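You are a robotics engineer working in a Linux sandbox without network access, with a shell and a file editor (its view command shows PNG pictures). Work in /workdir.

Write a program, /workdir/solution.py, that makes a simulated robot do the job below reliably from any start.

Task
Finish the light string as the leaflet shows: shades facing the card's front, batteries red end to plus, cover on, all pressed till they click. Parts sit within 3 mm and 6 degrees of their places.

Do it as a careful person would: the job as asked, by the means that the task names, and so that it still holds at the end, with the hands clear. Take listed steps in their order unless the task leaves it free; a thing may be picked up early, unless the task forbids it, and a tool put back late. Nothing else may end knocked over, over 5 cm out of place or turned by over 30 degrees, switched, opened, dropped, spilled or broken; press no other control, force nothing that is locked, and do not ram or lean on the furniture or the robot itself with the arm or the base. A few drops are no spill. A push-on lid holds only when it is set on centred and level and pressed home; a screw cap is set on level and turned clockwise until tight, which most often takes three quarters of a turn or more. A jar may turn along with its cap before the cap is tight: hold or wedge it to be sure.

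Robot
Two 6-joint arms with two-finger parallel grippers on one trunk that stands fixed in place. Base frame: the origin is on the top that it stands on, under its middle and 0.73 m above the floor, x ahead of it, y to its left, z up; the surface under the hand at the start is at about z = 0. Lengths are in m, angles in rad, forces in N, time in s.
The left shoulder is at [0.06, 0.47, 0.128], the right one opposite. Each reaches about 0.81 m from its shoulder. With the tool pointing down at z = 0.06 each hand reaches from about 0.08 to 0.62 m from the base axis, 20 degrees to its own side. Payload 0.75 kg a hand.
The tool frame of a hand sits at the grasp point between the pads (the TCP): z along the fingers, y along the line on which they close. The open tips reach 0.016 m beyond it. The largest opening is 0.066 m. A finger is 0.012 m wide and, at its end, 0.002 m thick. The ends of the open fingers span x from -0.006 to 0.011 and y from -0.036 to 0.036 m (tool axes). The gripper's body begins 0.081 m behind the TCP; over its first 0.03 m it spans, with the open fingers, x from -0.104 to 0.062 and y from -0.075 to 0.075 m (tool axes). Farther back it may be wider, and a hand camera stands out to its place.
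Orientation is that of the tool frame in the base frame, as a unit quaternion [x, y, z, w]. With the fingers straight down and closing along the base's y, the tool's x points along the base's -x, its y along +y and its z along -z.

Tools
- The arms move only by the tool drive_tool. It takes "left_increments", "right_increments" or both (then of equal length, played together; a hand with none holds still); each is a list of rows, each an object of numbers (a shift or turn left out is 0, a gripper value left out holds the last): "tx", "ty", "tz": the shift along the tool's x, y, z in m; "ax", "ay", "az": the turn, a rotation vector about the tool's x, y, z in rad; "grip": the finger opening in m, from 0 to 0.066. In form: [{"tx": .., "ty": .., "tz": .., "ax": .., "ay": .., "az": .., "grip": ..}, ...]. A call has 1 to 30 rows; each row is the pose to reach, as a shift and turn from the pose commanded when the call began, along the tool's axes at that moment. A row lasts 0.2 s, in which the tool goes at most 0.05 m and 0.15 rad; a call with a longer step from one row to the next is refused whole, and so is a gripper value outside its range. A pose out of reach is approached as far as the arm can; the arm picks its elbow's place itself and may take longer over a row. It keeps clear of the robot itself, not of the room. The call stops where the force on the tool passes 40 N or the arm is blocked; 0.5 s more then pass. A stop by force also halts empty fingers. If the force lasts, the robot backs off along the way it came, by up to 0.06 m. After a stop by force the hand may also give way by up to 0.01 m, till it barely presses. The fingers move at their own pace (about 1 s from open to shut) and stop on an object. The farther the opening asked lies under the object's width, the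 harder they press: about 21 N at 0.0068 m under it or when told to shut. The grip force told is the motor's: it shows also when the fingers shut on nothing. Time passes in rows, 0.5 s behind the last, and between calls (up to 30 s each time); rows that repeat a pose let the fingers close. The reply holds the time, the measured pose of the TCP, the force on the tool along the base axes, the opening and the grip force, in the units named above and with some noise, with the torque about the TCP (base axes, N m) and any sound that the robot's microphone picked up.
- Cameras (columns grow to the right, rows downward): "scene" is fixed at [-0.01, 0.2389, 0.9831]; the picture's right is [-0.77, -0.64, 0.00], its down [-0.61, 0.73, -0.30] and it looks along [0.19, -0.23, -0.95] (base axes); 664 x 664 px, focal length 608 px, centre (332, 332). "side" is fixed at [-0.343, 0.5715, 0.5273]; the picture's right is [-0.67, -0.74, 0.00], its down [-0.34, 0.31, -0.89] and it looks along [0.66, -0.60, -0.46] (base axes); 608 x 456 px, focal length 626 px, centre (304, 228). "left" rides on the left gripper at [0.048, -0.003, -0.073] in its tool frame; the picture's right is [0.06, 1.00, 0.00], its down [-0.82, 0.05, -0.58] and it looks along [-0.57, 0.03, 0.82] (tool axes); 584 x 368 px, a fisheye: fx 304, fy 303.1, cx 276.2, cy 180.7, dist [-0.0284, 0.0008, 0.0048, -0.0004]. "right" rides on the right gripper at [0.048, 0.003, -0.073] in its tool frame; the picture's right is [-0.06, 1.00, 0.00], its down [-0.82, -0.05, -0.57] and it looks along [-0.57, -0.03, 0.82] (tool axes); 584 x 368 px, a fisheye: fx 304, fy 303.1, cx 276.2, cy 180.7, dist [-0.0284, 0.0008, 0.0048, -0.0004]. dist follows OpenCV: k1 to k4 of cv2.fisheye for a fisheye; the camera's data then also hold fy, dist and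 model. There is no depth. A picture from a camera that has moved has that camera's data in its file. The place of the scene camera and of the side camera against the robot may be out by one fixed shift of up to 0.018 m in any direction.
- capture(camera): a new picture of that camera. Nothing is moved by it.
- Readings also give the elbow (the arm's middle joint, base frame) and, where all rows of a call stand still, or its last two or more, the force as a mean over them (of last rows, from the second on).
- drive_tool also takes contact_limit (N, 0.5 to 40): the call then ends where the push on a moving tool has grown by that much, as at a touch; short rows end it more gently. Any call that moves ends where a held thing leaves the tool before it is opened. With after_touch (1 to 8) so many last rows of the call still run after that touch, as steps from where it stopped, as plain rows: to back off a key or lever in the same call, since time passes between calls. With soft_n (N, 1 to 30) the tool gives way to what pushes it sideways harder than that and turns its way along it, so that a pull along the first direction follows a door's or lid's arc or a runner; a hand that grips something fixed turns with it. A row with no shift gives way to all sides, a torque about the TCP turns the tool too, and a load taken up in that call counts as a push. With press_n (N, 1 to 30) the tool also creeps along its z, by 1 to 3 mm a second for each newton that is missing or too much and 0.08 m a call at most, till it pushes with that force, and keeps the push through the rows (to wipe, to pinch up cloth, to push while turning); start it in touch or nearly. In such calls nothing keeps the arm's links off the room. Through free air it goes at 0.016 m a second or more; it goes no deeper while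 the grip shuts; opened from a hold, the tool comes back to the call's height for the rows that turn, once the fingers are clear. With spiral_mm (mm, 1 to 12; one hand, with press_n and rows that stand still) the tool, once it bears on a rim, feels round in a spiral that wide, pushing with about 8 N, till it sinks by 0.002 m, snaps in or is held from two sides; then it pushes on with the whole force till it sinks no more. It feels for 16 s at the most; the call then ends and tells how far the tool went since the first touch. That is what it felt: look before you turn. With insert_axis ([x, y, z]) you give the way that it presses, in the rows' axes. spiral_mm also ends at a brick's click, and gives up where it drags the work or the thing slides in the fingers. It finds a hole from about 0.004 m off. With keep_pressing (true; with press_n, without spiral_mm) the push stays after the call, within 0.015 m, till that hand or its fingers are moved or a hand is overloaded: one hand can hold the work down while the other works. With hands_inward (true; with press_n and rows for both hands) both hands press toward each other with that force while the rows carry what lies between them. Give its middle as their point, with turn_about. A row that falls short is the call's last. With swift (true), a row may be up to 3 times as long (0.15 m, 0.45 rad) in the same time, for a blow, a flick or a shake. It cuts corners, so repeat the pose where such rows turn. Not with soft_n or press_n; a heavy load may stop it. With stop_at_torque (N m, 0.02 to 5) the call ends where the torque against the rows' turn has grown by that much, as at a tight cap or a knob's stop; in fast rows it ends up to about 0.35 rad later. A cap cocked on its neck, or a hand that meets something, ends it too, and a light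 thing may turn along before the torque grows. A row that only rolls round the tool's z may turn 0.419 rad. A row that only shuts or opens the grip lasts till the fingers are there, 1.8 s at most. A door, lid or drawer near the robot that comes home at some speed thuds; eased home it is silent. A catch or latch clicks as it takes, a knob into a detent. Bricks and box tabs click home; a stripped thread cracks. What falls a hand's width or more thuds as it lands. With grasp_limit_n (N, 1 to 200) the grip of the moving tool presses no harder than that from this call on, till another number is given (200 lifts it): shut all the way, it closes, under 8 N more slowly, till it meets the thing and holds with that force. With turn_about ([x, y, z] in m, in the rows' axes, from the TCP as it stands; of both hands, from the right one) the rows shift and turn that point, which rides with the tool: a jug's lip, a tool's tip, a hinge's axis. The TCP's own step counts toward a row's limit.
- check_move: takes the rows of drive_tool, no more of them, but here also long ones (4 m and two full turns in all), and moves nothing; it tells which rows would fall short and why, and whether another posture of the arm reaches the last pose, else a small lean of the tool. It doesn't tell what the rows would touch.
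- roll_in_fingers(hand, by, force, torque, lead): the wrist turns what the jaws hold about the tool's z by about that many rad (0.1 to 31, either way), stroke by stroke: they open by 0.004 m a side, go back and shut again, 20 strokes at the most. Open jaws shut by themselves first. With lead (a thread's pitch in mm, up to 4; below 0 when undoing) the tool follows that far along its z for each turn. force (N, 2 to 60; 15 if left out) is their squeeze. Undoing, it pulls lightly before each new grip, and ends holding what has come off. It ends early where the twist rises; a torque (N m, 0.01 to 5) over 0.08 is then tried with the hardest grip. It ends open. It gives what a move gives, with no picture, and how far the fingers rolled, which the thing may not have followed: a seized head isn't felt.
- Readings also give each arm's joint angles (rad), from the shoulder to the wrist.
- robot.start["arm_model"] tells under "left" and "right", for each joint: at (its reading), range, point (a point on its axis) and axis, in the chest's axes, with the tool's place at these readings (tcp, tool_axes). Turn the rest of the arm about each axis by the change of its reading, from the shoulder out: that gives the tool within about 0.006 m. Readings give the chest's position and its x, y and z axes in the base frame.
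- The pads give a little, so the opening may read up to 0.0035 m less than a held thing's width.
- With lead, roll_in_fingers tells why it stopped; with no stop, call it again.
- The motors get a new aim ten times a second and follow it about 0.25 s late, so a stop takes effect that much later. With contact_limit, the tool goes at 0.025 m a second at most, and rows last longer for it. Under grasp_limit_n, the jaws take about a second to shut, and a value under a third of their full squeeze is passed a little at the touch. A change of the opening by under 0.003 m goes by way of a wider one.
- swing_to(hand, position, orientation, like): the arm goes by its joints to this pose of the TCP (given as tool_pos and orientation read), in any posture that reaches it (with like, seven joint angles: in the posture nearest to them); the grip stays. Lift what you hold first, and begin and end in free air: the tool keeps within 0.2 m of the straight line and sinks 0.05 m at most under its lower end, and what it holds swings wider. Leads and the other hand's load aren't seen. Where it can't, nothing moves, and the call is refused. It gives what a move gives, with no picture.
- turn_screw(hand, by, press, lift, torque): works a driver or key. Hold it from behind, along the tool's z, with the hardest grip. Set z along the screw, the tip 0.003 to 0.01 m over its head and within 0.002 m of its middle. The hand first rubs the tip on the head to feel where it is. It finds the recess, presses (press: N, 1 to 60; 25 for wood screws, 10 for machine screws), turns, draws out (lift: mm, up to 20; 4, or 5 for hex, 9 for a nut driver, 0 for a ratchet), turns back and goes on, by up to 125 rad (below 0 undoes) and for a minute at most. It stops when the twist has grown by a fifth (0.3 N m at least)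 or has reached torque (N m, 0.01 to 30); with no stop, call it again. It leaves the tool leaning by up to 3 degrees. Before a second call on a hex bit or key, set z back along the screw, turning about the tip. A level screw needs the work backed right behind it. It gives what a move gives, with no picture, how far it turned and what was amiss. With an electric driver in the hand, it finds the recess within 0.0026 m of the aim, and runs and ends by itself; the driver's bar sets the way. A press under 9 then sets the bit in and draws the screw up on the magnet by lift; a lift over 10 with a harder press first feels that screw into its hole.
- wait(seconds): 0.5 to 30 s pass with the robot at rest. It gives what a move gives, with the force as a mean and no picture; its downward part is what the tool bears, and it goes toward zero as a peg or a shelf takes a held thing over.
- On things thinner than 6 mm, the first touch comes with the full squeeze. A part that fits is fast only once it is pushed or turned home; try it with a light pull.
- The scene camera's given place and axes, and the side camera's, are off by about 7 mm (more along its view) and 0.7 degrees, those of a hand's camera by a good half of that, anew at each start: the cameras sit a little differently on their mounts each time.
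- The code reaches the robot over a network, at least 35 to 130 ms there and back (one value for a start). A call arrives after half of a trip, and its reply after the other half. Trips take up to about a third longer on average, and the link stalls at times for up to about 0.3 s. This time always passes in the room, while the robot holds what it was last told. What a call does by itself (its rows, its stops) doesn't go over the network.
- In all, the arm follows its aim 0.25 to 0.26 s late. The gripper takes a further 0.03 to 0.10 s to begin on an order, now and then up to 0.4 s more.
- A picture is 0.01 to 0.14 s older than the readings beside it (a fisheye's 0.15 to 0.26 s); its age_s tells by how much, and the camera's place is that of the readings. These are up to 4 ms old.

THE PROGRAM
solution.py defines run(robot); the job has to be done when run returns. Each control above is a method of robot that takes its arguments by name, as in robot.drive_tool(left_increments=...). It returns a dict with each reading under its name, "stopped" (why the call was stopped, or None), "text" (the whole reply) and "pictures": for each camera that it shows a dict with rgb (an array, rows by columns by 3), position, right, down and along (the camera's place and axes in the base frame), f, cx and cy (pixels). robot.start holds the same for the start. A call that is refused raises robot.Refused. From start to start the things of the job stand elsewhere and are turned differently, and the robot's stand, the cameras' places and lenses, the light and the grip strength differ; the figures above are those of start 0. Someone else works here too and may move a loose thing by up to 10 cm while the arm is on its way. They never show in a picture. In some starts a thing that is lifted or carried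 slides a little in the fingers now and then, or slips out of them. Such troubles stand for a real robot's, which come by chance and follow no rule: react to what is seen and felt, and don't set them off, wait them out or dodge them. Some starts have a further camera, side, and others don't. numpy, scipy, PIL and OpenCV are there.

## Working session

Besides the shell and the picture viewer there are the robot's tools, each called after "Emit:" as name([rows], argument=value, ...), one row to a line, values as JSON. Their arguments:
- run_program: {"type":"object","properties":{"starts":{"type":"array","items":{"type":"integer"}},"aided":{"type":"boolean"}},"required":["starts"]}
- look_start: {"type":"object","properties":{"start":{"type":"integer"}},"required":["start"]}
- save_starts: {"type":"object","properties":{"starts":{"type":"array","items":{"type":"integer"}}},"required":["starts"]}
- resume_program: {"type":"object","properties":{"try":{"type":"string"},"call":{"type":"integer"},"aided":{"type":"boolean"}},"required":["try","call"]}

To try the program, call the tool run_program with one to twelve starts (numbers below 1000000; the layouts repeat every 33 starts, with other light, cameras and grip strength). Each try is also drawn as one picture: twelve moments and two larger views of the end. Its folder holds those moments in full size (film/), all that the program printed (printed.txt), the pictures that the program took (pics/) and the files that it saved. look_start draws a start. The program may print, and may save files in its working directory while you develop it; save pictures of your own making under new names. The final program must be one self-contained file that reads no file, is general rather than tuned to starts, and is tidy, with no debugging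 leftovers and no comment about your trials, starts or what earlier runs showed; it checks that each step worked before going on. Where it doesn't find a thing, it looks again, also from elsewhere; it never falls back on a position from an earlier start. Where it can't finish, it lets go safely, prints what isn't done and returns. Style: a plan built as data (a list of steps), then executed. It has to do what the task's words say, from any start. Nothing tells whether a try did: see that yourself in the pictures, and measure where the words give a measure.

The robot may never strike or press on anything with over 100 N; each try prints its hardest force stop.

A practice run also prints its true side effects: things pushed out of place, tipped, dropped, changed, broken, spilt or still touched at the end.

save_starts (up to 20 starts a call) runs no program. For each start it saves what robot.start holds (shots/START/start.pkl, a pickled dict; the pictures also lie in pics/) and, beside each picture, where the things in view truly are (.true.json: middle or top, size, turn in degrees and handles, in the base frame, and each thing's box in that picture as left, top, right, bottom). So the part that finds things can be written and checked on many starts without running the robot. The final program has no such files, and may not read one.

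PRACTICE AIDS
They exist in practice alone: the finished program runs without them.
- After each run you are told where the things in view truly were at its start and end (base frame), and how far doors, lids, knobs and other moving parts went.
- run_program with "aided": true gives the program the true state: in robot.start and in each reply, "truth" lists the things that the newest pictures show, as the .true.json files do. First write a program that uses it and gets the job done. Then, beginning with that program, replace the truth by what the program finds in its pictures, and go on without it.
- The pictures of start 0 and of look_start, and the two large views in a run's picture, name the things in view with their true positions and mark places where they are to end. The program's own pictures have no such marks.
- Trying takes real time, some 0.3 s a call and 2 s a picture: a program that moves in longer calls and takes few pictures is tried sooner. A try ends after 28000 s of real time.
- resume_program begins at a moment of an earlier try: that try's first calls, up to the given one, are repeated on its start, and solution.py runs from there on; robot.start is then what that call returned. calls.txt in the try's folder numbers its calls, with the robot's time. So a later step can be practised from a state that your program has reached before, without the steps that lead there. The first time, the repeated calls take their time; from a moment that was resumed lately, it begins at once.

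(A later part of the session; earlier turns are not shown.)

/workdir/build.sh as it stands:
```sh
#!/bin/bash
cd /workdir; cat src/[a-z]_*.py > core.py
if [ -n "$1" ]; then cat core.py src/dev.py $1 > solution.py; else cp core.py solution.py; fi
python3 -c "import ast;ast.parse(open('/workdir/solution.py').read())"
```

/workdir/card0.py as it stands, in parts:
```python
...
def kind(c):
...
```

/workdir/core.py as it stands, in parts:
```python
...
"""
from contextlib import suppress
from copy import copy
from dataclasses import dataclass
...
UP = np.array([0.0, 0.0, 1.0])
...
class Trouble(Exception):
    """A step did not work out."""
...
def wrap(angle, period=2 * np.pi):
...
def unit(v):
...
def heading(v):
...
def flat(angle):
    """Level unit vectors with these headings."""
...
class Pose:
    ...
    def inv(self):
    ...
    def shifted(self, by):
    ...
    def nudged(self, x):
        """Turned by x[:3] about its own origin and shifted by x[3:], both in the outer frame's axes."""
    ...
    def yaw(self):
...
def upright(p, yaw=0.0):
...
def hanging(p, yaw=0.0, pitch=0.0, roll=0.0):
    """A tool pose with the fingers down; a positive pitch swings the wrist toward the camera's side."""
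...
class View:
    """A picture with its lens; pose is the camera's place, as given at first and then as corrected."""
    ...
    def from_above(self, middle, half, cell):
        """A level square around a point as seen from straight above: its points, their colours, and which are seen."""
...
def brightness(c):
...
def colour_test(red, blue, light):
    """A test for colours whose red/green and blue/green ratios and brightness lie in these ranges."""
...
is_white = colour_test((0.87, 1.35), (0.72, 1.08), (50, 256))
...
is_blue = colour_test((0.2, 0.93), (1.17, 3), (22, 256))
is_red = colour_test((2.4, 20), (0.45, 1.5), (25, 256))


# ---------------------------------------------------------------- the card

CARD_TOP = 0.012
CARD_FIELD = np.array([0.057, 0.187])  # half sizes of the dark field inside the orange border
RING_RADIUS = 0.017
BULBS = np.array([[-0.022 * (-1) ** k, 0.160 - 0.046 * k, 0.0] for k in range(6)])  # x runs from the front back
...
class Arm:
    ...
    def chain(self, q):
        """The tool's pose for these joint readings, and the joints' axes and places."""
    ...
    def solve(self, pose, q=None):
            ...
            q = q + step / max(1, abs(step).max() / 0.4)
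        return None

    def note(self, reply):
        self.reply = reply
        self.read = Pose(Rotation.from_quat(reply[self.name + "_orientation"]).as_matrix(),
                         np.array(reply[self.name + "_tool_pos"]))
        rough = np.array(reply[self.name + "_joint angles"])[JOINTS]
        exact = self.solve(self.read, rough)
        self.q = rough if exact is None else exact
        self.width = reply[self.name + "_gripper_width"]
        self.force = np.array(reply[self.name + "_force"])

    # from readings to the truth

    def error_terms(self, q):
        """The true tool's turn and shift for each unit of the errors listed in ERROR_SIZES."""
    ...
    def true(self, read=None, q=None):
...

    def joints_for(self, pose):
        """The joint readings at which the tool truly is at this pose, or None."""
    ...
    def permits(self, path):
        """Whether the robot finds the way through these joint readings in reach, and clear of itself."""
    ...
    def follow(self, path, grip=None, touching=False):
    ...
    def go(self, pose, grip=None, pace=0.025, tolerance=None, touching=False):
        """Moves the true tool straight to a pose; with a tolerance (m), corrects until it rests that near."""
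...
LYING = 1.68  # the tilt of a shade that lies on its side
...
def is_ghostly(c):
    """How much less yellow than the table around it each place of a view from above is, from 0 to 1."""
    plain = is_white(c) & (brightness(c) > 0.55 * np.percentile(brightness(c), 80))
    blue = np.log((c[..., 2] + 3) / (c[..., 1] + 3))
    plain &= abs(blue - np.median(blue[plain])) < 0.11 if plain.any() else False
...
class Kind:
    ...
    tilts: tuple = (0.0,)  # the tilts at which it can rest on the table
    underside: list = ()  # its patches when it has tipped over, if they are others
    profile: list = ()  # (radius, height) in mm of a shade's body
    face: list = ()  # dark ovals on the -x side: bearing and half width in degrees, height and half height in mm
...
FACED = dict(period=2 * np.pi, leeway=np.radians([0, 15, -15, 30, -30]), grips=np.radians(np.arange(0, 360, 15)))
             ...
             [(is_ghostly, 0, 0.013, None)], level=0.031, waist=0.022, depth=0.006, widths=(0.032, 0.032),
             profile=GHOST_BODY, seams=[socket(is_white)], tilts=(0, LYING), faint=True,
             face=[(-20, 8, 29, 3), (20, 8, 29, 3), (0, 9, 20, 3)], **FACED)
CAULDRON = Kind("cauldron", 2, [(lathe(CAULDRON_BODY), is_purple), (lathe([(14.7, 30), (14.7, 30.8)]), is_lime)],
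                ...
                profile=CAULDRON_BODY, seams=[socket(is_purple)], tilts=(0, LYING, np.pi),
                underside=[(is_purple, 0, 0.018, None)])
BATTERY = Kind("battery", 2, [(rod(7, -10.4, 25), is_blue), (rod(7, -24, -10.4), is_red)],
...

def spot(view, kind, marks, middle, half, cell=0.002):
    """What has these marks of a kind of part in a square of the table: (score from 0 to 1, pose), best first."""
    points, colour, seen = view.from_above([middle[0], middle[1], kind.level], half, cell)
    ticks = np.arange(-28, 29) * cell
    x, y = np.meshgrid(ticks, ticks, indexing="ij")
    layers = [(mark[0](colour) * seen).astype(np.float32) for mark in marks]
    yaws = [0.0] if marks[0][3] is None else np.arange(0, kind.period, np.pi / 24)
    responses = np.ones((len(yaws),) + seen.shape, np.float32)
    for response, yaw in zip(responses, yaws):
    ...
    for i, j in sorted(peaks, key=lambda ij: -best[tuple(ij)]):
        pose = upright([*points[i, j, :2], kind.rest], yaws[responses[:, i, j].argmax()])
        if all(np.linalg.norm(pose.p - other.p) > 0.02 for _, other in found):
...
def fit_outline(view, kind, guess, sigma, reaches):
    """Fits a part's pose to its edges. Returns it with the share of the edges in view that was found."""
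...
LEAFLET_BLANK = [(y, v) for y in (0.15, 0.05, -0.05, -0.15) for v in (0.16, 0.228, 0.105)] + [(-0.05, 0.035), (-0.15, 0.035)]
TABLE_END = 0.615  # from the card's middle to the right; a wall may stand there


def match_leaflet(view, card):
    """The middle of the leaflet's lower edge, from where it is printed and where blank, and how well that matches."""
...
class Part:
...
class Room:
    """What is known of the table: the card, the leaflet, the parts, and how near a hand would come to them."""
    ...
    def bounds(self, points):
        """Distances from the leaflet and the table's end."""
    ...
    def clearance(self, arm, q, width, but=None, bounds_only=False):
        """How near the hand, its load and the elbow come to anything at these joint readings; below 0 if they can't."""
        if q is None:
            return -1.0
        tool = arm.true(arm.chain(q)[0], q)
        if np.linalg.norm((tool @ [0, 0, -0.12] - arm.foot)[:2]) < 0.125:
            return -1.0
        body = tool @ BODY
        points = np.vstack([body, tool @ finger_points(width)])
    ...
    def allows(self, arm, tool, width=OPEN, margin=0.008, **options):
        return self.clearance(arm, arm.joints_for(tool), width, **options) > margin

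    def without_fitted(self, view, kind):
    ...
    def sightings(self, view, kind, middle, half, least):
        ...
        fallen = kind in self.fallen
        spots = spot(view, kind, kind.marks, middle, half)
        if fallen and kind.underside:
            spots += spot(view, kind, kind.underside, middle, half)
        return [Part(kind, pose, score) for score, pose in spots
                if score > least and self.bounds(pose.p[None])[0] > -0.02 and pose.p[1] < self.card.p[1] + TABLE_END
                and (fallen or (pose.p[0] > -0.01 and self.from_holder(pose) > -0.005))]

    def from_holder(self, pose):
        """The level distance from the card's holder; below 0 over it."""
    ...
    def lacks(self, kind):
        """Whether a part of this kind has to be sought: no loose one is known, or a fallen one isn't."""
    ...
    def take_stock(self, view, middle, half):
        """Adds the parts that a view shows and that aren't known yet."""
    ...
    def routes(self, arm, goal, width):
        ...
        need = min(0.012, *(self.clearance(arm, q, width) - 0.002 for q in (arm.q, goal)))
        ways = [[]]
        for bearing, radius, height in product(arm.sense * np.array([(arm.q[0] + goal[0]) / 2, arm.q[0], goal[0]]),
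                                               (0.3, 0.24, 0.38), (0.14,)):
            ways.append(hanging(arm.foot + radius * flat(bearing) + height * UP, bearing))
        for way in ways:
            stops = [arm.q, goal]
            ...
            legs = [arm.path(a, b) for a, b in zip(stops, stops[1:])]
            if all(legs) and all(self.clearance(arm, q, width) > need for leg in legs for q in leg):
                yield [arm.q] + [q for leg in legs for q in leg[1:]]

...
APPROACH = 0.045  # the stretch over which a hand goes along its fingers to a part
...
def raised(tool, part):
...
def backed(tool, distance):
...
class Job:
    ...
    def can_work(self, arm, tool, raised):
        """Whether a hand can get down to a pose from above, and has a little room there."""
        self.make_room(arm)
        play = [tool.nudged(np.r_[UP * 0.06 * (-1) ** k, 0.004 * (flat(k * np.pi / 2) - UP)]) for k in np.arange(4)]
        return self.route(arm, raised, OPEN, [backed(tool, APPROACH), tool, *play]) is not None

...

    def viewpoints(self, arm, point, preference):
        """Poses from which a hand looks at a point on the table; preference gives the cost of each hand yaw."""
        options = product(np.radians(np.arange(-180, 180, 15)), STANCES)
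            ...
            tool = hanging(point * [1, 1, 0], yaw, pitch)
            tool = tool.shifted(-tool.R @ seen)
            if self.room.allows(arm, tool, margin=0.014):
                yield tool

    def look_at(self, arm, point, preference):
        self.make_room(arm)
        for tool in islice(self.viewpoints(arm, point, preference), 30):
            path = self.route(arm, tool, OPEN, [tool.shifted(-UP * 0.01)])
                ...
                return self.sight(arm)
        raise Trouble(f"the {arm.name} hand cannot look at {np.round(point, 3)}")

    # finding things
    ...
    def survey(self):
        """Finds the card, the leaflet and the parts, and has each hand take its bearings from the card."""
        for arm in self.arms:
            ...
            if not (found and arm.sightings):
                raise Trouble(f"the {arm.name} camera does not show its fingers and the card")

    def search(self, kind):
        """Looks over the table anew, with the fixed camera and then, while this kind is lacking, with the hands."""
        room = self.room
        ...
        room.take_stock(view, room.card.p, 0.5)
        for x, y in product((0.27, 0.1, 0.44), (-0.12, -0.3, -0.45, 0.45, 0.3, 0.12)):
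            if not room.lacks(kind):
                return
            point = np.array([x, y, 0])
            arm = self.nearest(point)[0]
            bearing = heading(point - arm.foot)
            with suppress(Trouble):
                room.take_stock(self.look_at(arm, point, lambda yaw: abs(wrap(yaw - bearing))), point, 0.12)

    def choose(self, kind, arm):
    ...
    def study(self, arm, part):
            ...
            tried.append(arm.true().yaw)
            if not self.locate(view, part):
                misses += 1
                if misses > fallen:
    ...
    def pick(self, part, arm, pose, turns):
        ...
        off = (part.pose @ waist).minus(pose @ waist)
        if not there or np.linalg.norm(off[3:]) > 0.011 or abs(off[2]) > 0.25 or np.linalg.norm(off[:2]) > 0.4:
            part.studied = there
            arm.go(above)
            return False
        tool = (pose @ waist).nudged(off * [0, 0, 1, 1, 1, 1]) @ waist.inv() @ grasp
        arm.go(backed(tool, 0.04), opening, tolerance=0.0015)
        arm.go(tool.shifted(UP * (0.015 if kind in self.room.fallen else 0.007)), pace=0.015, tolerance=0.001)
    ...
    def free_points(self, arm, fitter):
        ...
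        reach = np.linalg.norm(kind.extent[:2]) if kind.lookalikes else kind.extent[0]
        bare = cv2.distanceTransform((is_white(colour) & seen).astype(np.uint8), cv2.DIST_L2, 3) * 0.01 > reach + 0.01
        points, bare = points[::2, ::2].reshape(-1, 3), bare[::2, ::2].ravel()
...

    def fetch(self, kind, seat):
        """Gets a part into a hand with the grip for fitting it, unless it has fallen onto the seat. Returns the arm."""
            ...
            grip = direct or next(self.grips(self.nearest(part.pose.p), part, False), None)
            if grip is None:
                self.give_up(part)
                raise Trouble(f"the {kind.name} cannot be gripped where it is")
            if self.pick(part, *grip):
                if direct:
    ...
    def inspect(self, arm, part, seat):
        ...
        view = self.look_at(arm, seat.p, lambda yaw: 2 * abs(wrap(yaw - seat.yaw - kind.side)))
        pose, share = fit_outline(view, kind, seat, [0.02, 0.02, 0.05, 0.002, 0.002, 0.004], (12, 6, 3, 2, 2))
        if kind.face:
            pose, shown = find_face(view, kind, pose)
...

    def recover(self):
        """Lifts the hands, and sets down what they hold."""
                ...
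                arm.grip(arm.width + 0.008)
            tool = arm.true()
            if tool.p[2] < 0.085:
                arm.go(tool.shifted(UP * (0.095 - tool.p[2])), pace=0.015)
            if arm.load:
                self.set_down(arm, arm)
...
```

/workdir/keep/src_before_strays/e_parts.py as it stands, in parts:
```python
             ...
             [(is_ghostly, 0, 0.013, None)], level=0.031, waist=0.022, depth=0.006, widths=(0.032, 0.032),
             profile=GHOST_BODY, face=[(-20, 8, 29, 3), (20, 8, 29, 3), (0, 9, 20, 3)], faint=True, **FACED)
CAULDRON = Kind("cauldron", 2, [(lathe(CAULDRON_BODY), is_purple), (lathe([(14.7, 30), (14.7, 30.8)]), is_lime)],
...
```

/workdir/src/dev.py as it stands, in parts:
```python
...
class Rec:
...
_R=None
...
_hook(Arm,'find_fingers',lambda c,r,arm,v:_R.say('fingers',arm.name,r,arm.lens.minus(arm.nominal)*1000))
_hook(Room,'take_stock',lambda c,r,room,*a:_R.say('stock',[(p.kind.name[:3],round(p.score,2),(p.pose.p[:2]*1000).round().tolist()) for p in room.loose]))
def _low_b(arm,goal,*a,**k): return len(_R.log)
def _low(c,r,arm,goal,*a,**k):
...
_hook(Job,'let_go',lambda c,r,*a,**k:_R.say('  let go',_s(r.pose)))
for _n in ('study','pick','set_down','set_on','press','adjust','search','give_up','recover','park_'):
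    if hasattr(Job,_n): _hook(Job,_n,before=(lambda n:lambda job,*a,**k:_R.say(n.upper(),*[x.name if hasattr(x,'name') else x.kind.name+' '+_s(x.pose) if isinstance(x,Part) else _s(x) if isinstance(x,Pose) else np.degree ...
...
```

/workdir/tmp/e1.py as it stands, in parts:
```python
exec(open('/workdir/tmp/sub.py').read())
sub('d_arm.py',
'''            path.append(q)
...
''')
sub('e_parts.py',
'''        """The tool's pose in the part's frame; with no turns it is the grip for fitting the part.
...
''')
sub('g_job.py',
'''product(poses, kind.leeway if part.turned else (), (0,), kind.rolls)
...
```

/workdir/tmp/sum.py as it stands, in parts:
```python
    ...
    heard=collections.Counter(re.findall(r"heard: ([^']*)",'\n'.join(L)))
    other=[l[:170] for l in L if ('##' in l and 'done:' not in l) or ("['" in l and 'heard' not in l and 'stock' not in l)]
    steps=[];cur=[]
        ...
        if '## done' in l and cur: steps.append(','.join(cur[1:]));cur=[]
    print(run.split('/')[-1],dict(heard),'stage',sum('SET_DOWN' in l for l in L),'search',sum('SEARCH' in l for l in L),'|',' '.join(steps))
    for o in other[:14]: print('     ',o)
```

View /workdir/tmp/a.png

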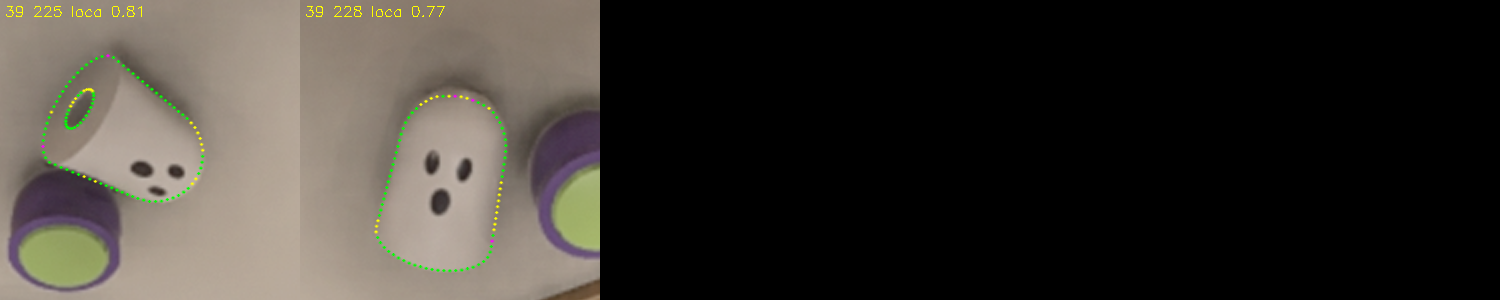

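```bash
cd /workdir && cp -r src keep/src_025 && python3 - <<'E'
exec(open('tmp/sub.py').read())
sub('b_view.py',
'''is_red = colour_test((2.4, 20), (0.45, 1.5), (25, 256))
''','''is_red = colour_test((2.4, 20), (0.45, 1.5), (25, 256))
is_tan = colour_test((1.15, 1.6), (0.52, 0.785), (30, 256))


def is_plain(c):
    """Where a view from above shows the bare table, or what is as pale."""
    return is_white(c) & (brightness(c) > 0.55 * np.percentile(brightness(c), 80))
''')
sub('e_parts.py',
'''    plain = is_white(c) & (brightness(c) > 0.55 * np.percentile(brightness(c), 80))
''','''    plain = is_plain(c)
''',
'''    underside: list = ()  # its patches when it has tipped over, if they are others
''','''    stray: list = ()  # other patches that it may show after a fall
''',
'''tilts=(0, LYING), faint=True,
''','''tilts=(0, LYING), stray=[(is_white, 0, 0.015, None)],
''',
'''face=[(-20, 8, 29, 3), (20, 8, 29, 3), (0, 9, 20, 3)], **FACED)''','''face=[(-20, 8, 29, 3), (20, 8, 29, 3), (0, 9, 20, 3)], faint=True, **FACED)''',
'underside=[(is_purple','stray=[(is_purple',
'''def spot(view, kind, marks, middle, half, cell=0.002):
    """What has these marks of a kind of part in a square of the table: (score from 0 to 1, pose), best first."""
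    points, colour, seen = view.from_above([middle[0], middle[1], kind.level], half, cell)
''','''def spot(view, marks, level, period, middle, half, cell=0.002):
    """What has these patches at this height in a square of the table: (score from 0 to 1, pose), best first."""
    points, colour, seen = view.from_above([middle[0], middle[1], level], half, cell)
''',
'''    yaws = [0.0] if marks[0][3] is None else np.arange(0, kind.period, np.pi / 24)
''','''    yaws = [0.0] if marks[0][3] is None else np.arange(0, period, np.pi / 24)
''',
'upright([*points[i, j, :2], kind.rest], yaws','upright([*points[i, j, :2], 0], yaws')
sub('d_arm.py',
'''    def joints_for(self, pose):''','''    def cramped(self, q):
        """Whether the wrist is close over the arm's own foot, or the arm is swung far back."""
        wrist = self.true(self.chain(q)[0], q) @ [0, 0, -0.12]
        return np.linalg.norm((wrist - self.foot)[:2]) < 0.125 or abs(q[0]) > 2.0

    def joints_for(self, pose):''')
sub('f_room.py',
'''TABLE_END = 0.615  # from the card's middle to the right; a wall may stand there
''','''TABLE_END = 0.615  # from the card's middle to the right; a wall may stand there
TWINE = 0.037  # the radius of the ball
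''',
'''        """How near the hand, its load and the elbow come to anything at these joint readings; below 0 if they can't."""
        if q is None:
            return -1.0
        tool = arm.true(arm.chain(q)[0], q)
        if np.linalg.norm((tool @ [0, 0, -0.12] - arm.foot)[:2]) < 0.125:
            return -1.0
''','''        """How near the hand, its load and the elbow come to anything at these joint readings."""
        tool = arm.true(arm.chain(q)[0], q)
''',
'''        return self.clearance(arm, arm.joints_for(tool), width, **options) > margin
''','''        q = arm.joints_for(tool)
        return q is not None and not arm.cramped(q) and self.clearance(arm, q, width, **options) > margin
''',
'''        spots = spot(view, kind, kind.marks, middle, half)
        if fallen and kind.underside:
            spots += spot(view, kind, kind.underside, middle, half)
        return [Part(kind, pose, score) for score, pose in spots
                if score > least and self.bounds(pose.p[None])[0] > -0.02 and pose.p[1] < self.card.p[1] + TABLE_END
                and (fallen or (pose.p[0] > -0.01 and self.from_holder(pose) > -0.005))]
''','''        spots = spot(view, kind.marks, kind.level, kind.period, middle, half)
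        if fallen and kind.stray:
            spots += spot(view, kind.stray, kind.level, kind.period, middle, half)
        return [Part(kind, pose.shifted(UP * kind.rest), score) for score, pose in spots
                if score > least and self.on_table(pose) and (fallen or self.from_holder(pose) > -0.005)]

    def on_table(self, pose):
        return pose.p[0] > -0.02 and pose.p[1] < self.card.p[1] + TABLE_END and self.bounds(pose.p[None])[0] > -0.02

    def find_twine(self, view, middle, half):
        """Adds the ball of twine to what the hands keep clear of, if a view shows it. Returns whether it does."""
        for score, pose in spot(view, [(is_tan, 0, TWINE - 0.005, None)], TWINE, 0, middle, half):
            apart = all(np.linalg.norm(part.pose.p - pose.p) > 0.05 for part in self.loose)
            if score > 0.65 and apart and self.on_table(pose) and self.from_holder(pose) > TWINE:
                self.fixtures.append((pose, (0, 0), TWINE + 0.003, 2 * TWINE + 0.003))
                return True
        return False
''',
'''        ways = [[]]
''','''        ways, cramped = [[]], arm.cramped(arm.q)
''',
'''            if all(legs) and all(self.clearance(arm, q, width) > need for leg in legs for q in leg):
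''','''            if all(legs) and all((cramped or not arm.cramped(q)) and self.clearance(arm, q, width) > need
                                 for leg in legs for q in leg):
''',
'''        for bearing, radius, height in product(arm.sense * np.array([(arm.q[0] + goal[0]) / 2, arm.q[0], goal[0]]),
                                               (0.3, 0.24, 0.38), (0.14,)):
            ways.append(hanging(arm.foot + radius * flat(bearing) + height * UP, bearing))
''','''        bearings = arm.sense * np.array([(arm.q[0] + goal[0]) / 2, arm.q[0], goal[0]])
        for bearing, radius in product(bearings, (0.3, 0.24, 0.38)):
            ways.append(hanging(arm.foot + radius * flat(bearing) + 0.14 * UP, bearing))
''')
sub('g_job.py',
'''        """Whether a hand can get down to a pose from above, and has a little room there."""''',
'''        """Whether a hand can get down to a pose from above and up again, and has a little room there."""''',
'''[backed(tool, APPROACH), tool, *play]) is not None''','''[backed(tool, APPROACH), *play, tool, raised]) is not None''',
'''    def viewpoints(self, arm, point, preference):
        """Poses from which a hand looks at a point on the table; preference gives the cost of each hand yaw."""''',
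'''    def viewpoints(self, arm, point, preference, lift):
        """Poses from which a hand looks at a point on the table; preference gives the cost of each hand yaw."""''',
'''            tool = tool.shifted(-tool.R @ seen)
''','''            tool = tool.shifted(UP * lift - tool.R @ seen)
''',
'''    def look_at(self, arm, point, preference):
        self.make_room(arm)
        for tool in islice(self.viewpoints(arm, point, preference), 30):''','''    def look_at(self, arm, point, preference, lift=0.0):
        """A hand's view of a point on the table, or None if it has no way there."""
        self.make_room(arm)
        for tool in islice(self.viewpoints(arm, point, preference, lift), 30):''',
'''        raise Trouble(f"the {arm.name} hand cannot look at {np.round(point, 3)}")
''','''        return None

    def sweep(self):
        """The hands' views from high over the table and their middles, first where the fixed camera shows least."""
        points, colour, seen = self.overview.from_above([0.24, 0, 0], 0.56, 0.01)
        shown = cv2.blur((is_plain(colour) & seen).astype(np.float32), (17, 17))
        points, shown = points[40:73:16, 8::16].reshape(-1, 3), shown[40:73:16, 8::16].ravel()
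        for point in points[shown.argsort()]:
            arm = self.nearest(point)[0]
            bearing = heading(point - arm.foot)
            if np.linalg.norm(point - arm.foot) > 0.12:
                view = self.look_at(arm, point, lambda yaw: abs(wrap(yaw - bearing)), lift=0.06)
                if view:
                    yield view, point
''',
'''        """Finds the card, the leaflet and the parts, and has each hand take its bearings from the card."""''',
'''        """Finds what is on the table, and has each hand take its bearings from the card."""''',
'''                raise Trouble(f"the {arm.name} camera does not show its fingers and the card")
''','''                raise Trouble(f"the {arm.name} camera does not show its fingers and the card")
        if not self.room.find_twine(self.overview, card.p, 0.56):
            any(self.room.find_twine(view, point, 0.16) for view, point in self.sweep())
''',
'''        for x, y in product((0.27, 0.1, 0.44), (-0.12, -0.3, -0.45, 0.45, 0.3, 0.12)):
            if not room.lacks(kind):
                return
            point = np.array([x, y, 0])
            arm = self.nearest(point)[0]
            bearing = heading(point - arm.foot)
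            with suppress(Trouble):
                room.take_stock(self.look_at(arm, point, lambda yaw: abs(wrap(yaw - bearing))), point, 0.12)
''','''        if room.lacks(kind):
            for view, point in self.sweep():
                room.take_stock(view, point, 0.13)
                if not room.lacks(kind):
                    break
''',
'''            if not self.locate(view, part):
                misses += 1''','''            if not (view and self.locate(view, part)):
                misses += 1''',
'''        if not there or np.linalg.norm(off[3:]) > 0.011 or abs(off[2]) > 0.25 or np.linalg.norm(off[:2]) > 0.4:
            part.studied = there
            arm.go(above)
            return False
        tool = (pose @ waist).nudged(off * [0, 0, 1, 1, 1, 1]) @ waist.inv() @ grasp
''','''        moved = np.linalg.norm(off[3:]) > 0.011 or abs(off[2]) > 0.25 or np.linalg.norm(off[:2]) > 0.4
        tool = (pose @ waist).nudged(off * [0, 0, 1, 1, 1, 1]) @ waist.inv() @ grasp
        if not there or moved or not self.can_work(arm, tool, raised(tool, pose)):
            part.studied = there
            arm.go(above)
            return False
''',
'''(is_white(colour) & seen).astype(np.uint8)''','''(is_plain(colour) & seen).astype(np.uint8)''',
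'''    def fetch(self, kind, seat):''','''    def unblock(self, part):
        """Moves a loose neighbour away from a part that cannot be gripped. Returns whether it found one to move."""
        for other in sorted(self.room.loose, key=lambda other: np.linalg.norm(other.pose.p - part.pose.p)):
            arms = self.nearest(other.pose.p)
            if other is not part and np.linalg.norm(other.pose.p - part.pose.p) < 0.08 and self.study(arms[0], other):
                grip = next(self.grips(arms, other, False), None)
                if grip and self.pick(other, *grip):
                    self.set_down(grip[0], grip[0])
                    return True
        return False

    def fetch(self, kind, seat):''',
'''            if grip is None:
                self.give_up(part)
                raise Trouble(f"the {kind.name} cannot be gripped where it is")
            if self.pick(part, *grip):''','''            if grip is None and not self.unblock(part):
                self.give_up(part)
                raise Trouble(f"the {kind.name} cannot be gripped where it is")
            if grip and self.pick(part, *grip):''',
'''        pose, share = fit_outline(view, kind, seat, [0.02, 0.02, 0.05, 0.002, 0.002, 0.004], (12, 6, 3, 2, 2))
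''','''        if view is None:
            raise Trouble(f"the {arm.name} hand has no way to look at the {kind.name}")
        pose, share = fit_outline(view, kind, seat, [0.02, 0.02, 0.05, 0.002, 0.002, 0.004], (12, 6, 3, 2, 2))
''',
'''    def recover(self):''','''    def withdraw(self, arm):
        """Lifts a hand from among the parts: straight up or, where its own foot is in the way, at a slant."""
        tool = arm.true()
        rise = 0.095 - tool.p[2]
        outward = unit((tool.p - arm.foot) * [1, 1, 0])
        for way in (UP, -tool.R[:, 2], UP + 0.5 * outward, UP + outward):
            goal = arm.joints_for(tool.shifted(way * rise / way[2]))
            path = None if goal is None else arm.path(arm.q, goal, 0.015)
            if path and arm.permits(path[1:]):
                arm.follow(path)
                return
        raise Trouble(f"the {arm.name} hand has no way up")

    def recover(self):''',
'''            tool = arm.true()
            if tool.p[2] < 0.085:
                arm.go(tool.shifted(UP * (0.095 - tool.p[2])), pace=0.015)
''','''            if arm.true().p[2] < 0.085:
                self.withdraw(arm)
''')
sub('a_geom.py','from contextlib import suppress\n','')
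E
./build.sh exp/none.py; grep -n "suppress\|underside\|clearance(" core.py; cat tmp/plan.py
cat > tmp/tw3.py <<'E'
exec(open('/workdir/tmp/util.py').read())
O=pickle.load(open('tmp/ov.pkl','rb'));E=[]
for i in O:
    v=View(start(i)['pictures']['scene']);v.pose=Pose(*O[i][0]);card=Pose(*O[i][1]);tw=O[i][2]
    room=Room(card,match_leaflet(v,card)[0]);room.take_stock(v,card.p,.5)
    S=[(round(s,2),round(1000*np.linalg.norm((p.p-tw)[:2]))) for s,p in spot(v,[(is_tan,0,TWINE-.005,None)],TWINE,0,card.p,.56) if room.on_table(p) and room.from_holder(p)>TWINE]
    f=room.find_twine(v,card.p,.56)
    e=np.linalg.norm((room.fixtures[-1][0].p-tw)[:2]) if f else 0
    E.append(e)
    if not f or e>.012 or any(s>.5 and d>30 for s,d in S): print(i,f,S[:3])
print(np.percentile(E,[50,90,100]))
E
python3 tmp/tw3.py
```

```text
626:TIPPED = 0.7  # the tilt beyond which a part does not fall back onto its underside
669:    """The edge of the hole in a shade's underside."""
685:    """A kind of part. Its frame lies in the middle of its underside and is parallel to the card's once it is fitted."""
1016:    def clearance(self, arm, q, width, but=None, bounds_only=False):
1033:        return q is not None and not arm.cramped(q) and self.clearance(arm, q, width, **options) > margin
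1092:        need = min(0.012, *(self.clearance(arm, q, width) - 0.002 for q in (arm.q, goal)))
1105:            if all(legs) and all((cramped or not arm.cramped(q)) and self.clearance(arm, q, width) > need
1112:CARRY = 0.074  # the height of a part's underside on its way
exec(open('/workdir/tmp/util.py').read())
import time
K={'pumpkin shade':PUMPKIN,'ghost shade':GHOST,'cauldron shade':CAULDRON,'battery':BATTERY,'battery cover':COVER}
for i in (map(int,sys.argv[1:]) if sys.argv[1:] else range(33)):
    if not named(i,'card'): continue
    t0=time.time()
    st=start(i);job=Job(Fake(st));job.can_work=lambda *a:True;c=named(i,'card')[0]['centre'];card=upright([c[0],c[1],CARD_TOP])
    L=named(i,'leaflet')[0];f=upright(np.array(L['centre'])*[1,1,0],np.radians(L['yaw']+90))@upright([-.088,0,0])
    room=job.room=Room(card,f);job.overview=View(st['pictures']['scene'])
    for t in things(i):
        if t['name'] in K: room.loose.append(Part(K[t['name']],upright([*t['centre'][:2],.004*(t['name']=='battery')],np.radians(t['yaw']+90)),studied=True,turned=True))
    out=[]
    for name,_,(kind,place,way) in PLAN[1:]:
        seat=card@upright(place);tool=(seat@kind.grasp()).shifted(UP*(CARRY-seat.p[2]))
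        able=[a for a in job.nearest(seat.p) if room.allows(a,tool,margin=.004,bounds_only=True)]
        if not able: out.append('UNREACH');continue
        if not any(p.kind is kind for p in room.loose): out.append('-');continue
        part=job.choose(kind,able[0]);near=job.nearest(part.pose.p)[0]
        s=kind.name[:3]
        nv=len(list(islice(job.viewpoints(near,part.pose.p,lambda y:0),4)))
        if nv<4: s+=f'(views{nv})'
        ch=next(((a,d,g) for d,arms in((True,able),(False,job.nearest(part.pose.p))) for a in arms for g in job.grasps(a,part,d)),None)
        room.loose.remove(part)
        if ch is None: out.append(s+' NOGRASP');continue
        a,d,(pose,(yw,pt,rl,_))=ch;g=kind.grasp(kind.squared(yw),pt)
        if rl: s+=f' roll{rl}'
        if not d:
            a.load=Part(kind,g.inv());pl=next(job.free_places(a,able[0]),None)
            s+=f':{a.name[0]}>{able[0].name[0]} y{np.degrees(yw):.0f} p{np.degrees(pt):.0f} '+('NOPLACE' if pl is None else f'{pl.p[:2]}');a.load=None
        room.fitted.append(Part(kind,seat));out.append(s)
    print(i,card.p[:2],' | '.join(out),'%.0fs'%(time.time()-t0))
0 False [(0.62, 3), (0.39, 698), (0.38, 699)]
1 False [(0.51, 7), (0.43, 721), (0.41, 717)]
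2 False [(0.56, 17), (0.45, 693), (0.39, 13)]
3 False [(0.52, 18), (0.49, 706), (0.41, 950)]
5 False [(0.58, 10), (0.41, 728), (0.37, 728)]
6 False [(0.49, 14), (0.41, 9), (0.4, 696)]
7 False [(0.57, 17), (0.39, 721), (0.39, 13)]
8 False [(0.44, 6), (0.43, 688), (0.39, 692)]
10 True [(0.73, 17), (0.42, 724), (0.32, 727)]
11 False [(0.48, 15), (0.42, 8), (0.39, 726)]
12 False [(0.54, 15), (0.44, 7), (0.39, 734)]
13 False [(0.61, 2), (0.43, 734), (0.4, 733)]
14 False [(0.57, 18), (0.43, 880), (0.42, 13)]
15 False [(0.46, 14), (0.38, 732), (0.35, 735)]
16 False [(0.5, 17), (0.4, 10), (0.36, 825)]
17 False [(0.49, 13), (0.44, 737), (0.37, 741)]
18 False [(0.48, 21), (0.44, 700), (0.42, 742)]
19 False [(0.52, 1), (0.42, 760), (0.38, 761)]
20 False [(0.41, 724), (0.41, 726)]
21 False [(0.64, 6), (0.38, 729), (0.34, 733)]
23 False [(0.53, 16), (0.44, 729), (0.43, 9)]
24 False [(0.49, 5), (0.43, 716), (0.37, 718)]
25 False [(0.47, 15), (0.42, 728), (0.37, 730)]
26 False [(0.42, 725), (0.38, 11), (0.31, 720)]
27 False [(0.47, 22), (0.43, 771), (0.38, 16)]
28 False [(0.55, 15), (0.41, 704), (0.39, 11)]
29 False [(0.57, 16), (0.43, 9), (0.4, 694)]
31 False [(0.43, 40), (0.4, 58), (0.39, 656)]
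32 False [(0.48, 6), (0.42, 695), (0.38, 697)]
33 False [(0.55, 8), (0.42, 702), (0.36, 702)]
34 False [(0.49, 15), (0.42, 9), (0.39, 718)]
35 False [(0.56, 20), (0.41, 686), (0.35, 686)]
36 False [(0.43, 15), (0.42, 696), (0.42, 6)]
37 False [(0.47, 5), (0.38, 690), (0.21, 714)]
38 False [(0.56, 16), (0.44, 726), (0.41, 11)]
39 False [(0.49, 701), (0.26, 705)]
41 False [(0.44, 15), (0.41, 8), (0.4, 690)]
42 False [(0.4, 697), (0.4, 7), (0.32, 699)]
43 False [(0.48, 13), (0.44, 722), (0.38, 725)]
44 False [(0.45, 14), (0.41, 8), (0.38, 724)]
45 False [(0.53, 17), (0.45, 15), (0.42, 742)]
46 False [(0.51, 17), (0.42, 732), (0.4, 9)]
47 False [(0.57, 16), (0.44, 11), (0.42, 732)]
48 False [(0.45, 6), (0.38, 728), (0.37, 729)]
49 False [(0.6, 11), (0.39, 716), (0.31, 717)]
50 False [(0.45, 14), (0.42, 735), (0.4, 7)]
51 False [(0.53, 17), (0.44, 13), (0.41, 742)]
52 False [(0.4, 756), (0.37, 757), (0.29, 7)]
59 False [(0.52, 15), (0.46, 17), (0.36, 719)]
65 False [(0.61, 2), (0.4, 695), (0.36, 700)]
66 False [(0.54, 16), (0.44, 13), (0.41, 710)]
67 False [(0.54, 16), (0.42, 9), (0.39, 715)]
68 False [(0.58, 16), (0.42, 12), (0.42, 691)]
69 False [(0.54, 16), (0.42, 9), (0.42, 696)]
70 False [(0.54, 17), (0.4, 698), (0.38, 12)]
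101 False [(0.57, 15), (0.4, 12), (0.39, 691)]
202 False [(0.42, 14), (0.4, 8), (0.38, 689)]
303 False [(0.39, 6), (0.38, 697), (0.35, 698)]
404 False [(0.54, 1), (0.42, 686), (0.35, 690)]
505 False [(0.48, 19), (0.43, 21), (0.38, 718)]
606 False [(0.53, 13), (0.4, 737), (0.34, 739)]
707 False [(0.49, 13), (0.42, 725), (0.33, 731)]
808 False [(0.54, 17), (0.43, 720), (0.38, 9)]
909 False [(0.5, 13), (0.43, 8), (0.39, 734)]
11111 False [(0.53, 14), (0.51, 10), (0.42, 729)]
22222 False [(0.4, 732), (0.38, 733), (0.29, 40)]
33334 False [(0.54, 2), (0.4, 694), (0.37, 691)]
55555 False [(0.49, 7), (0.48, 714), (0.23, 713)]
123456 False [(0.5, 16), (0.41, 696), (0.4, 9)]
234567 False [(0.5, 15), (0.42, 7), (0.42, 692)]
345678 False [(0.65, 11), (0.42, 692), (0.35, 696)]
987654 False [(0.44, 686), (0.42, 6), (0.33, 690)]
[0.   0.   0.02]
```

```bash
cd /workdir && rm -f tmp/a.png && cat > tmp/tw4.py <<'E'
exec(open('/workdir/tmp/util.py').read())
O=pickle.load(open('tmp/ov.pkl','rb'));ims=[]
for i in (2,6,8,26,31,42,303,987654):
    v=View(start(i)['pictures']['scene']);v.pose=Pose(*O[i][0]);card=Pose(*O[i][1]);tw=O[i][2]
    for m in (tw,card@[.03,-.275,0]):
        p,c,s=v.from_above([*m[:2],.037],.075,.001)
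        ims+= [c.astype(np.uint8),np.dstack([is_tan(c)*255]*3).astype(np.uint8)]
sheet(ims,8)
E
python3 tmp/tw4.py
```

```text
(no output)
```

View /workdir/tmp/a.png

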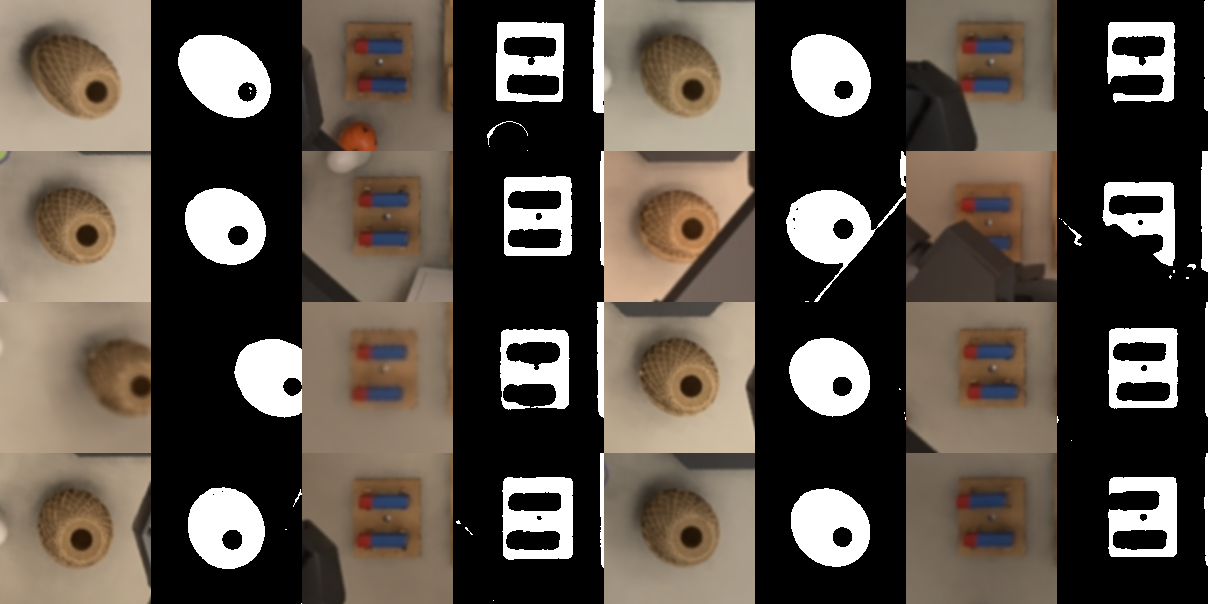

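```bash
cd /workdir && sed -i 's/(is_tan, 0, TWINE - 0.005, None)/(is_tan, 0, TWINE + 0.002, None)/; s/if score > 0.65 and apart/if score > 0.6 and apart/' src/f_room.py && ./build.sh exp/none.py && sed -i 's/TWINE-.005/TWINE+.002/' tmp/tw3.py && python3 tmp/tw3.py; sed -i 's/lambda y:0),4)/lambda y:0,0),4)/; s/^    out=\[\]/    out=[];tw=named(i,"twine");room.fixtures+=[(upright(np.array(t["centre"])*[1,1,0]),(0,0),.045,.077) for t in tw]/' tmp/plan.py; python3 tmp/plan.py | cut -c1-220
```

```text
7 True [(0.64, 3), (0.58, 839), (0.41, 721)]
9 False [(0.59, 3), (0.42, 695), (0.31, 697)]
18 False [(0.59, 7), (0.39, 743), (0.38, 742)]
20 False [(0.39, 725), (0.36, 726), (0.35, 727)]
27 False [(0.59, 6), (0.58, 820), (0.55, 17)]
31 True [(0.89, 50), (0.44, 656), (0.28, 657)]
35 False [(0.4, 684), (0.38, 36), (0.38, 18)]
37 True [(0.88, 2), (0.55, 690)]
39 False [(0.4, 701)]
52 False [(0.39, 756), (0.39, 3), (0.37, 754)]
505 False [(0.58, 12), (0.55, 12), (0.39, 718)]
22222 False [(0.44, 731), (0.32, 736)]
[0.   0.   0.05]
0 [ 0.28 -0.01] pum | pum | gho | gho | cau | cau:l>r y0 p0 [0.12 0.  ] | bat | bat | cov:r>r y90 p-15 [ 0.34 -0.36] 1s
1 [0.28 0.04] pum | pum:r>l y330 p0 [0.12 0.04] | gho | gho | cau | cau | bat | bat | cov:r>r y90 p-25 [ 0.38 -0.36] 1s
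2 [ 0.28 -0.01] pum | pum | gho | gho | cau | cau:l>r y0 p0 [0.12 0.  ] | bat | bat | cov:r>r y90 p-15 [ 0.1  -0.18] 1s
3 [ 0.28 -0.01] pum | pum | gho | gho | cau | cau:l>r y0 p0 [0.12 0.  ] | bat | bat | cov 1s
4 [0.28 0.04] pum | pum:r>l y60 p0 [0.12 0.  ] | gho | gho | cau | cau | bat | bat | cov:r>r y0 p-25 [ 0.1  -0.18] 1s
5 [ 0.28 -0.01] pum | pum | gho | gho | cau | cau:l>r y0 p0 [0.12 0.  ] | bat | bat | cov:r>r y90 p-15 [ 0.1  -0.16] 1s
6 [ 0.23 -0.01] pum | pum | gho | gho | cau | cau | bat | bat | cov:r>r y90 p-15 [ 0.5  -0.36] 1s
7 [ 0.28 -0.06] pum | pum:r>r y255 p0 [ 0.14 -0.18] | gho | gho | cau | cau:l>r y0 p0 [0.12 0.  ] | bat | bat | cov 1s
8 [ 0.28 -0.01] pum | pum | gho | gho | cau | cau:l>r y0 p0 [0.12 0.  ] | bat | bat | cov:r>r y90 p-15 [ 0.1  -0.18] 1s
9 [0.23 0.04] pum | pum | gho | gho | cau | cau | bat | bat | cov:r>r y0 p-25 [ 0.36 -0.3 ] 1s
10 [ 0.28 -0.01] pum | pum | gho | gho | cau | cau:l>r y0 p0 [0.12 0.  ] | bat | bat roll-0.1 | cov 1s
11 [ 0.28 -0.01] pum | pum | gho | gho | cau | cau:l>r y0 p0 [0.12 0.  ] | bat | bat | cov 1s
13 [ 0.28 -0.06] pum | pum | gho | gho | cau | cau:l>r y0 p0 [0.12 0.  ] | bat | bat | cov:r>r y0 p-15 [ 0.1  -0.18] 1s
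14 [ 0.28 -0.01] pum | pum | gho | gho | cau | cau:l>r y0 p0 [0.12 0.  ] | bat | bat | cov 1s
15 [0.23 0.04] pum | pum | gho | gho | cau | cau | bat | bat | cov:r>r y0 p-15 [ 0.28 -0.34] 1s
16 [0.28 0.04] pum | pum:r>l y15 p0 [0.12 0.  ] | gho | gho | cau | cau | bat | bat | cov:r>r y90 p-25 [ 0.1  -0.18] 1s
17 [ 0.28 -0.06] pum | pum | gho | gho | cau | cau | bat | bat | cov 0s
18 [0.23 0.04] pum | pum | gho | gho | cau | cau | bat | bat | cov:r>r y0 p25 [ 0.28 -0.32] 1s
19 [0.23 0.04] pum | pum | gho | gho | cau | cau | bat | bat | cov:r>r y90 p-35 [ 0.08 -0.12] 3s
20 [0.23 0.04] pum | pum | gho | gho | cau | cau | bat | bat | cov:r>r y90 p-25 [ 0.08 -0.18] 1s
21 [ 0.28 -0.01] pum | pum | gho | gho | cau | cau:l>r y0 p0 [0.12 0.  ] | bat | bat | cov 1s
22 [0.28 0.04] pum | pum:r>l y30 p0 [0.12 0.  ] | gho | gho | cau | cau | bat | bat | cov:r>r y0 p-25 [ 0.1  -0.18] 1s
23 [0.28 0.04] pum | pum:r>l y165 p0 [0.12 0.  ] | gho | gho | cau | cau | bat | bat | cov:r>r y90 p-15 [ 0.08 -0.16] 1s
24 [ 0.28 -0.01] pum | pum | gho | gho | cau | cau:l>r y0 p0 [0.12 0.  ] | bat | bat | cov:r>r y90 p-15 [ 0.1  -0.18] 1s
25 [0.28 0.04] pum | pum:r>l y30 p0 [0.12 0.  ] | gho | gho | cau | cau | bat | bat | cov:r>r y0 p-25 [ 0.1  -0.18] 1s
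26 [ 0.28 -0.01] pum | pum | gho | gho | cau | cau:l>r y0 p0 [0.12 0.  ] | bat | bat | cov 1s
27 [0.28 0.04] pum | pum:r>l y75 p0 [0.12 0.  ] | gho | gho | cau | cau | bat | bat | cov:r>r y0 p-25 [ 0.08 -0.18] 1s
28 [ 0.28 -0.01] pum | pum | gho | gho | cau | cau:l>r y0 p0 [0.12 0.  ] | bat | bat | cov 1s
29 [ 0.28 -0.01] pum | pum | gho | gho | cau | cau:l>r y0 p0 [0.12 0.  ] | bat | bat | cov:r>r y0 p-15 [ 0.1  -0.18] 1s
30 [ 0.28 -0.01] pum | pum | gho | gho | cau | cau:l>r y0 p0 [0.12 0.  ] | bat | bat | cov:r>r y90 p-15 [ 0.1  -0.18] 1s
32 [ 0.28 -0.01] pum | pum | gho | gho | cau | cau:l>r y0 p0 [0.12 0.  ] | bat | bat | cov:r>r y90 p-25 [ 0.1  -0.18] 1s
```

```bash
cd /workdir && sed -i 's/if score > 0.6 and apart/if score > 0.68 and apart/' src/f_room.py && python3 - <<'E'
s=open('src/dev.py').read()
s=s.replace("def _low_b(","_hook(Room,'find_twine',lambda c,r,room,v,m,h:_R.say('twine',r,room.fixtures[-1][0].p*1000 if r else m*1000))\ndef _low_b(")
s=s.replace("'recover','park_'","'recover','unblock','withdraw'")
s=s.replace("_R.say('stock',[(p.kind.name[:3],round(p.score,2),(p.pose.p[:2]*1000).round().tolist()) for p in room.loose])","_R.say('stock',(a[1][:2]*1000).round(),' '.join(f'{p.kind.name[:3]}{p.score:.2f}@{p.pose.p[0]*1000:.0f},{p.pose.p[1]*1000:.0f}' for p in room.loose))")
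open('src/dev.py','w').write(s)
s=open('tmp/sum.py').read()
s=s.replace('''("['" in l and 'heard' not in l and 'stock' not in l)''','''(("['" in l or '["' in l) and 'heard' not in l and 'stock' not in l)''').replace("'search',sum('SEARCH' in l for l in L),","'search',sum('SEARCH' in l for l in L),'twine',sum('twine' in l for l in L),[l.split('True')[1] for l in L if 'twine True' in l],")
open('tmp/sum.py','w').write(s)
E
./build.sh exp/lose.py
```

```text
(no output)
```

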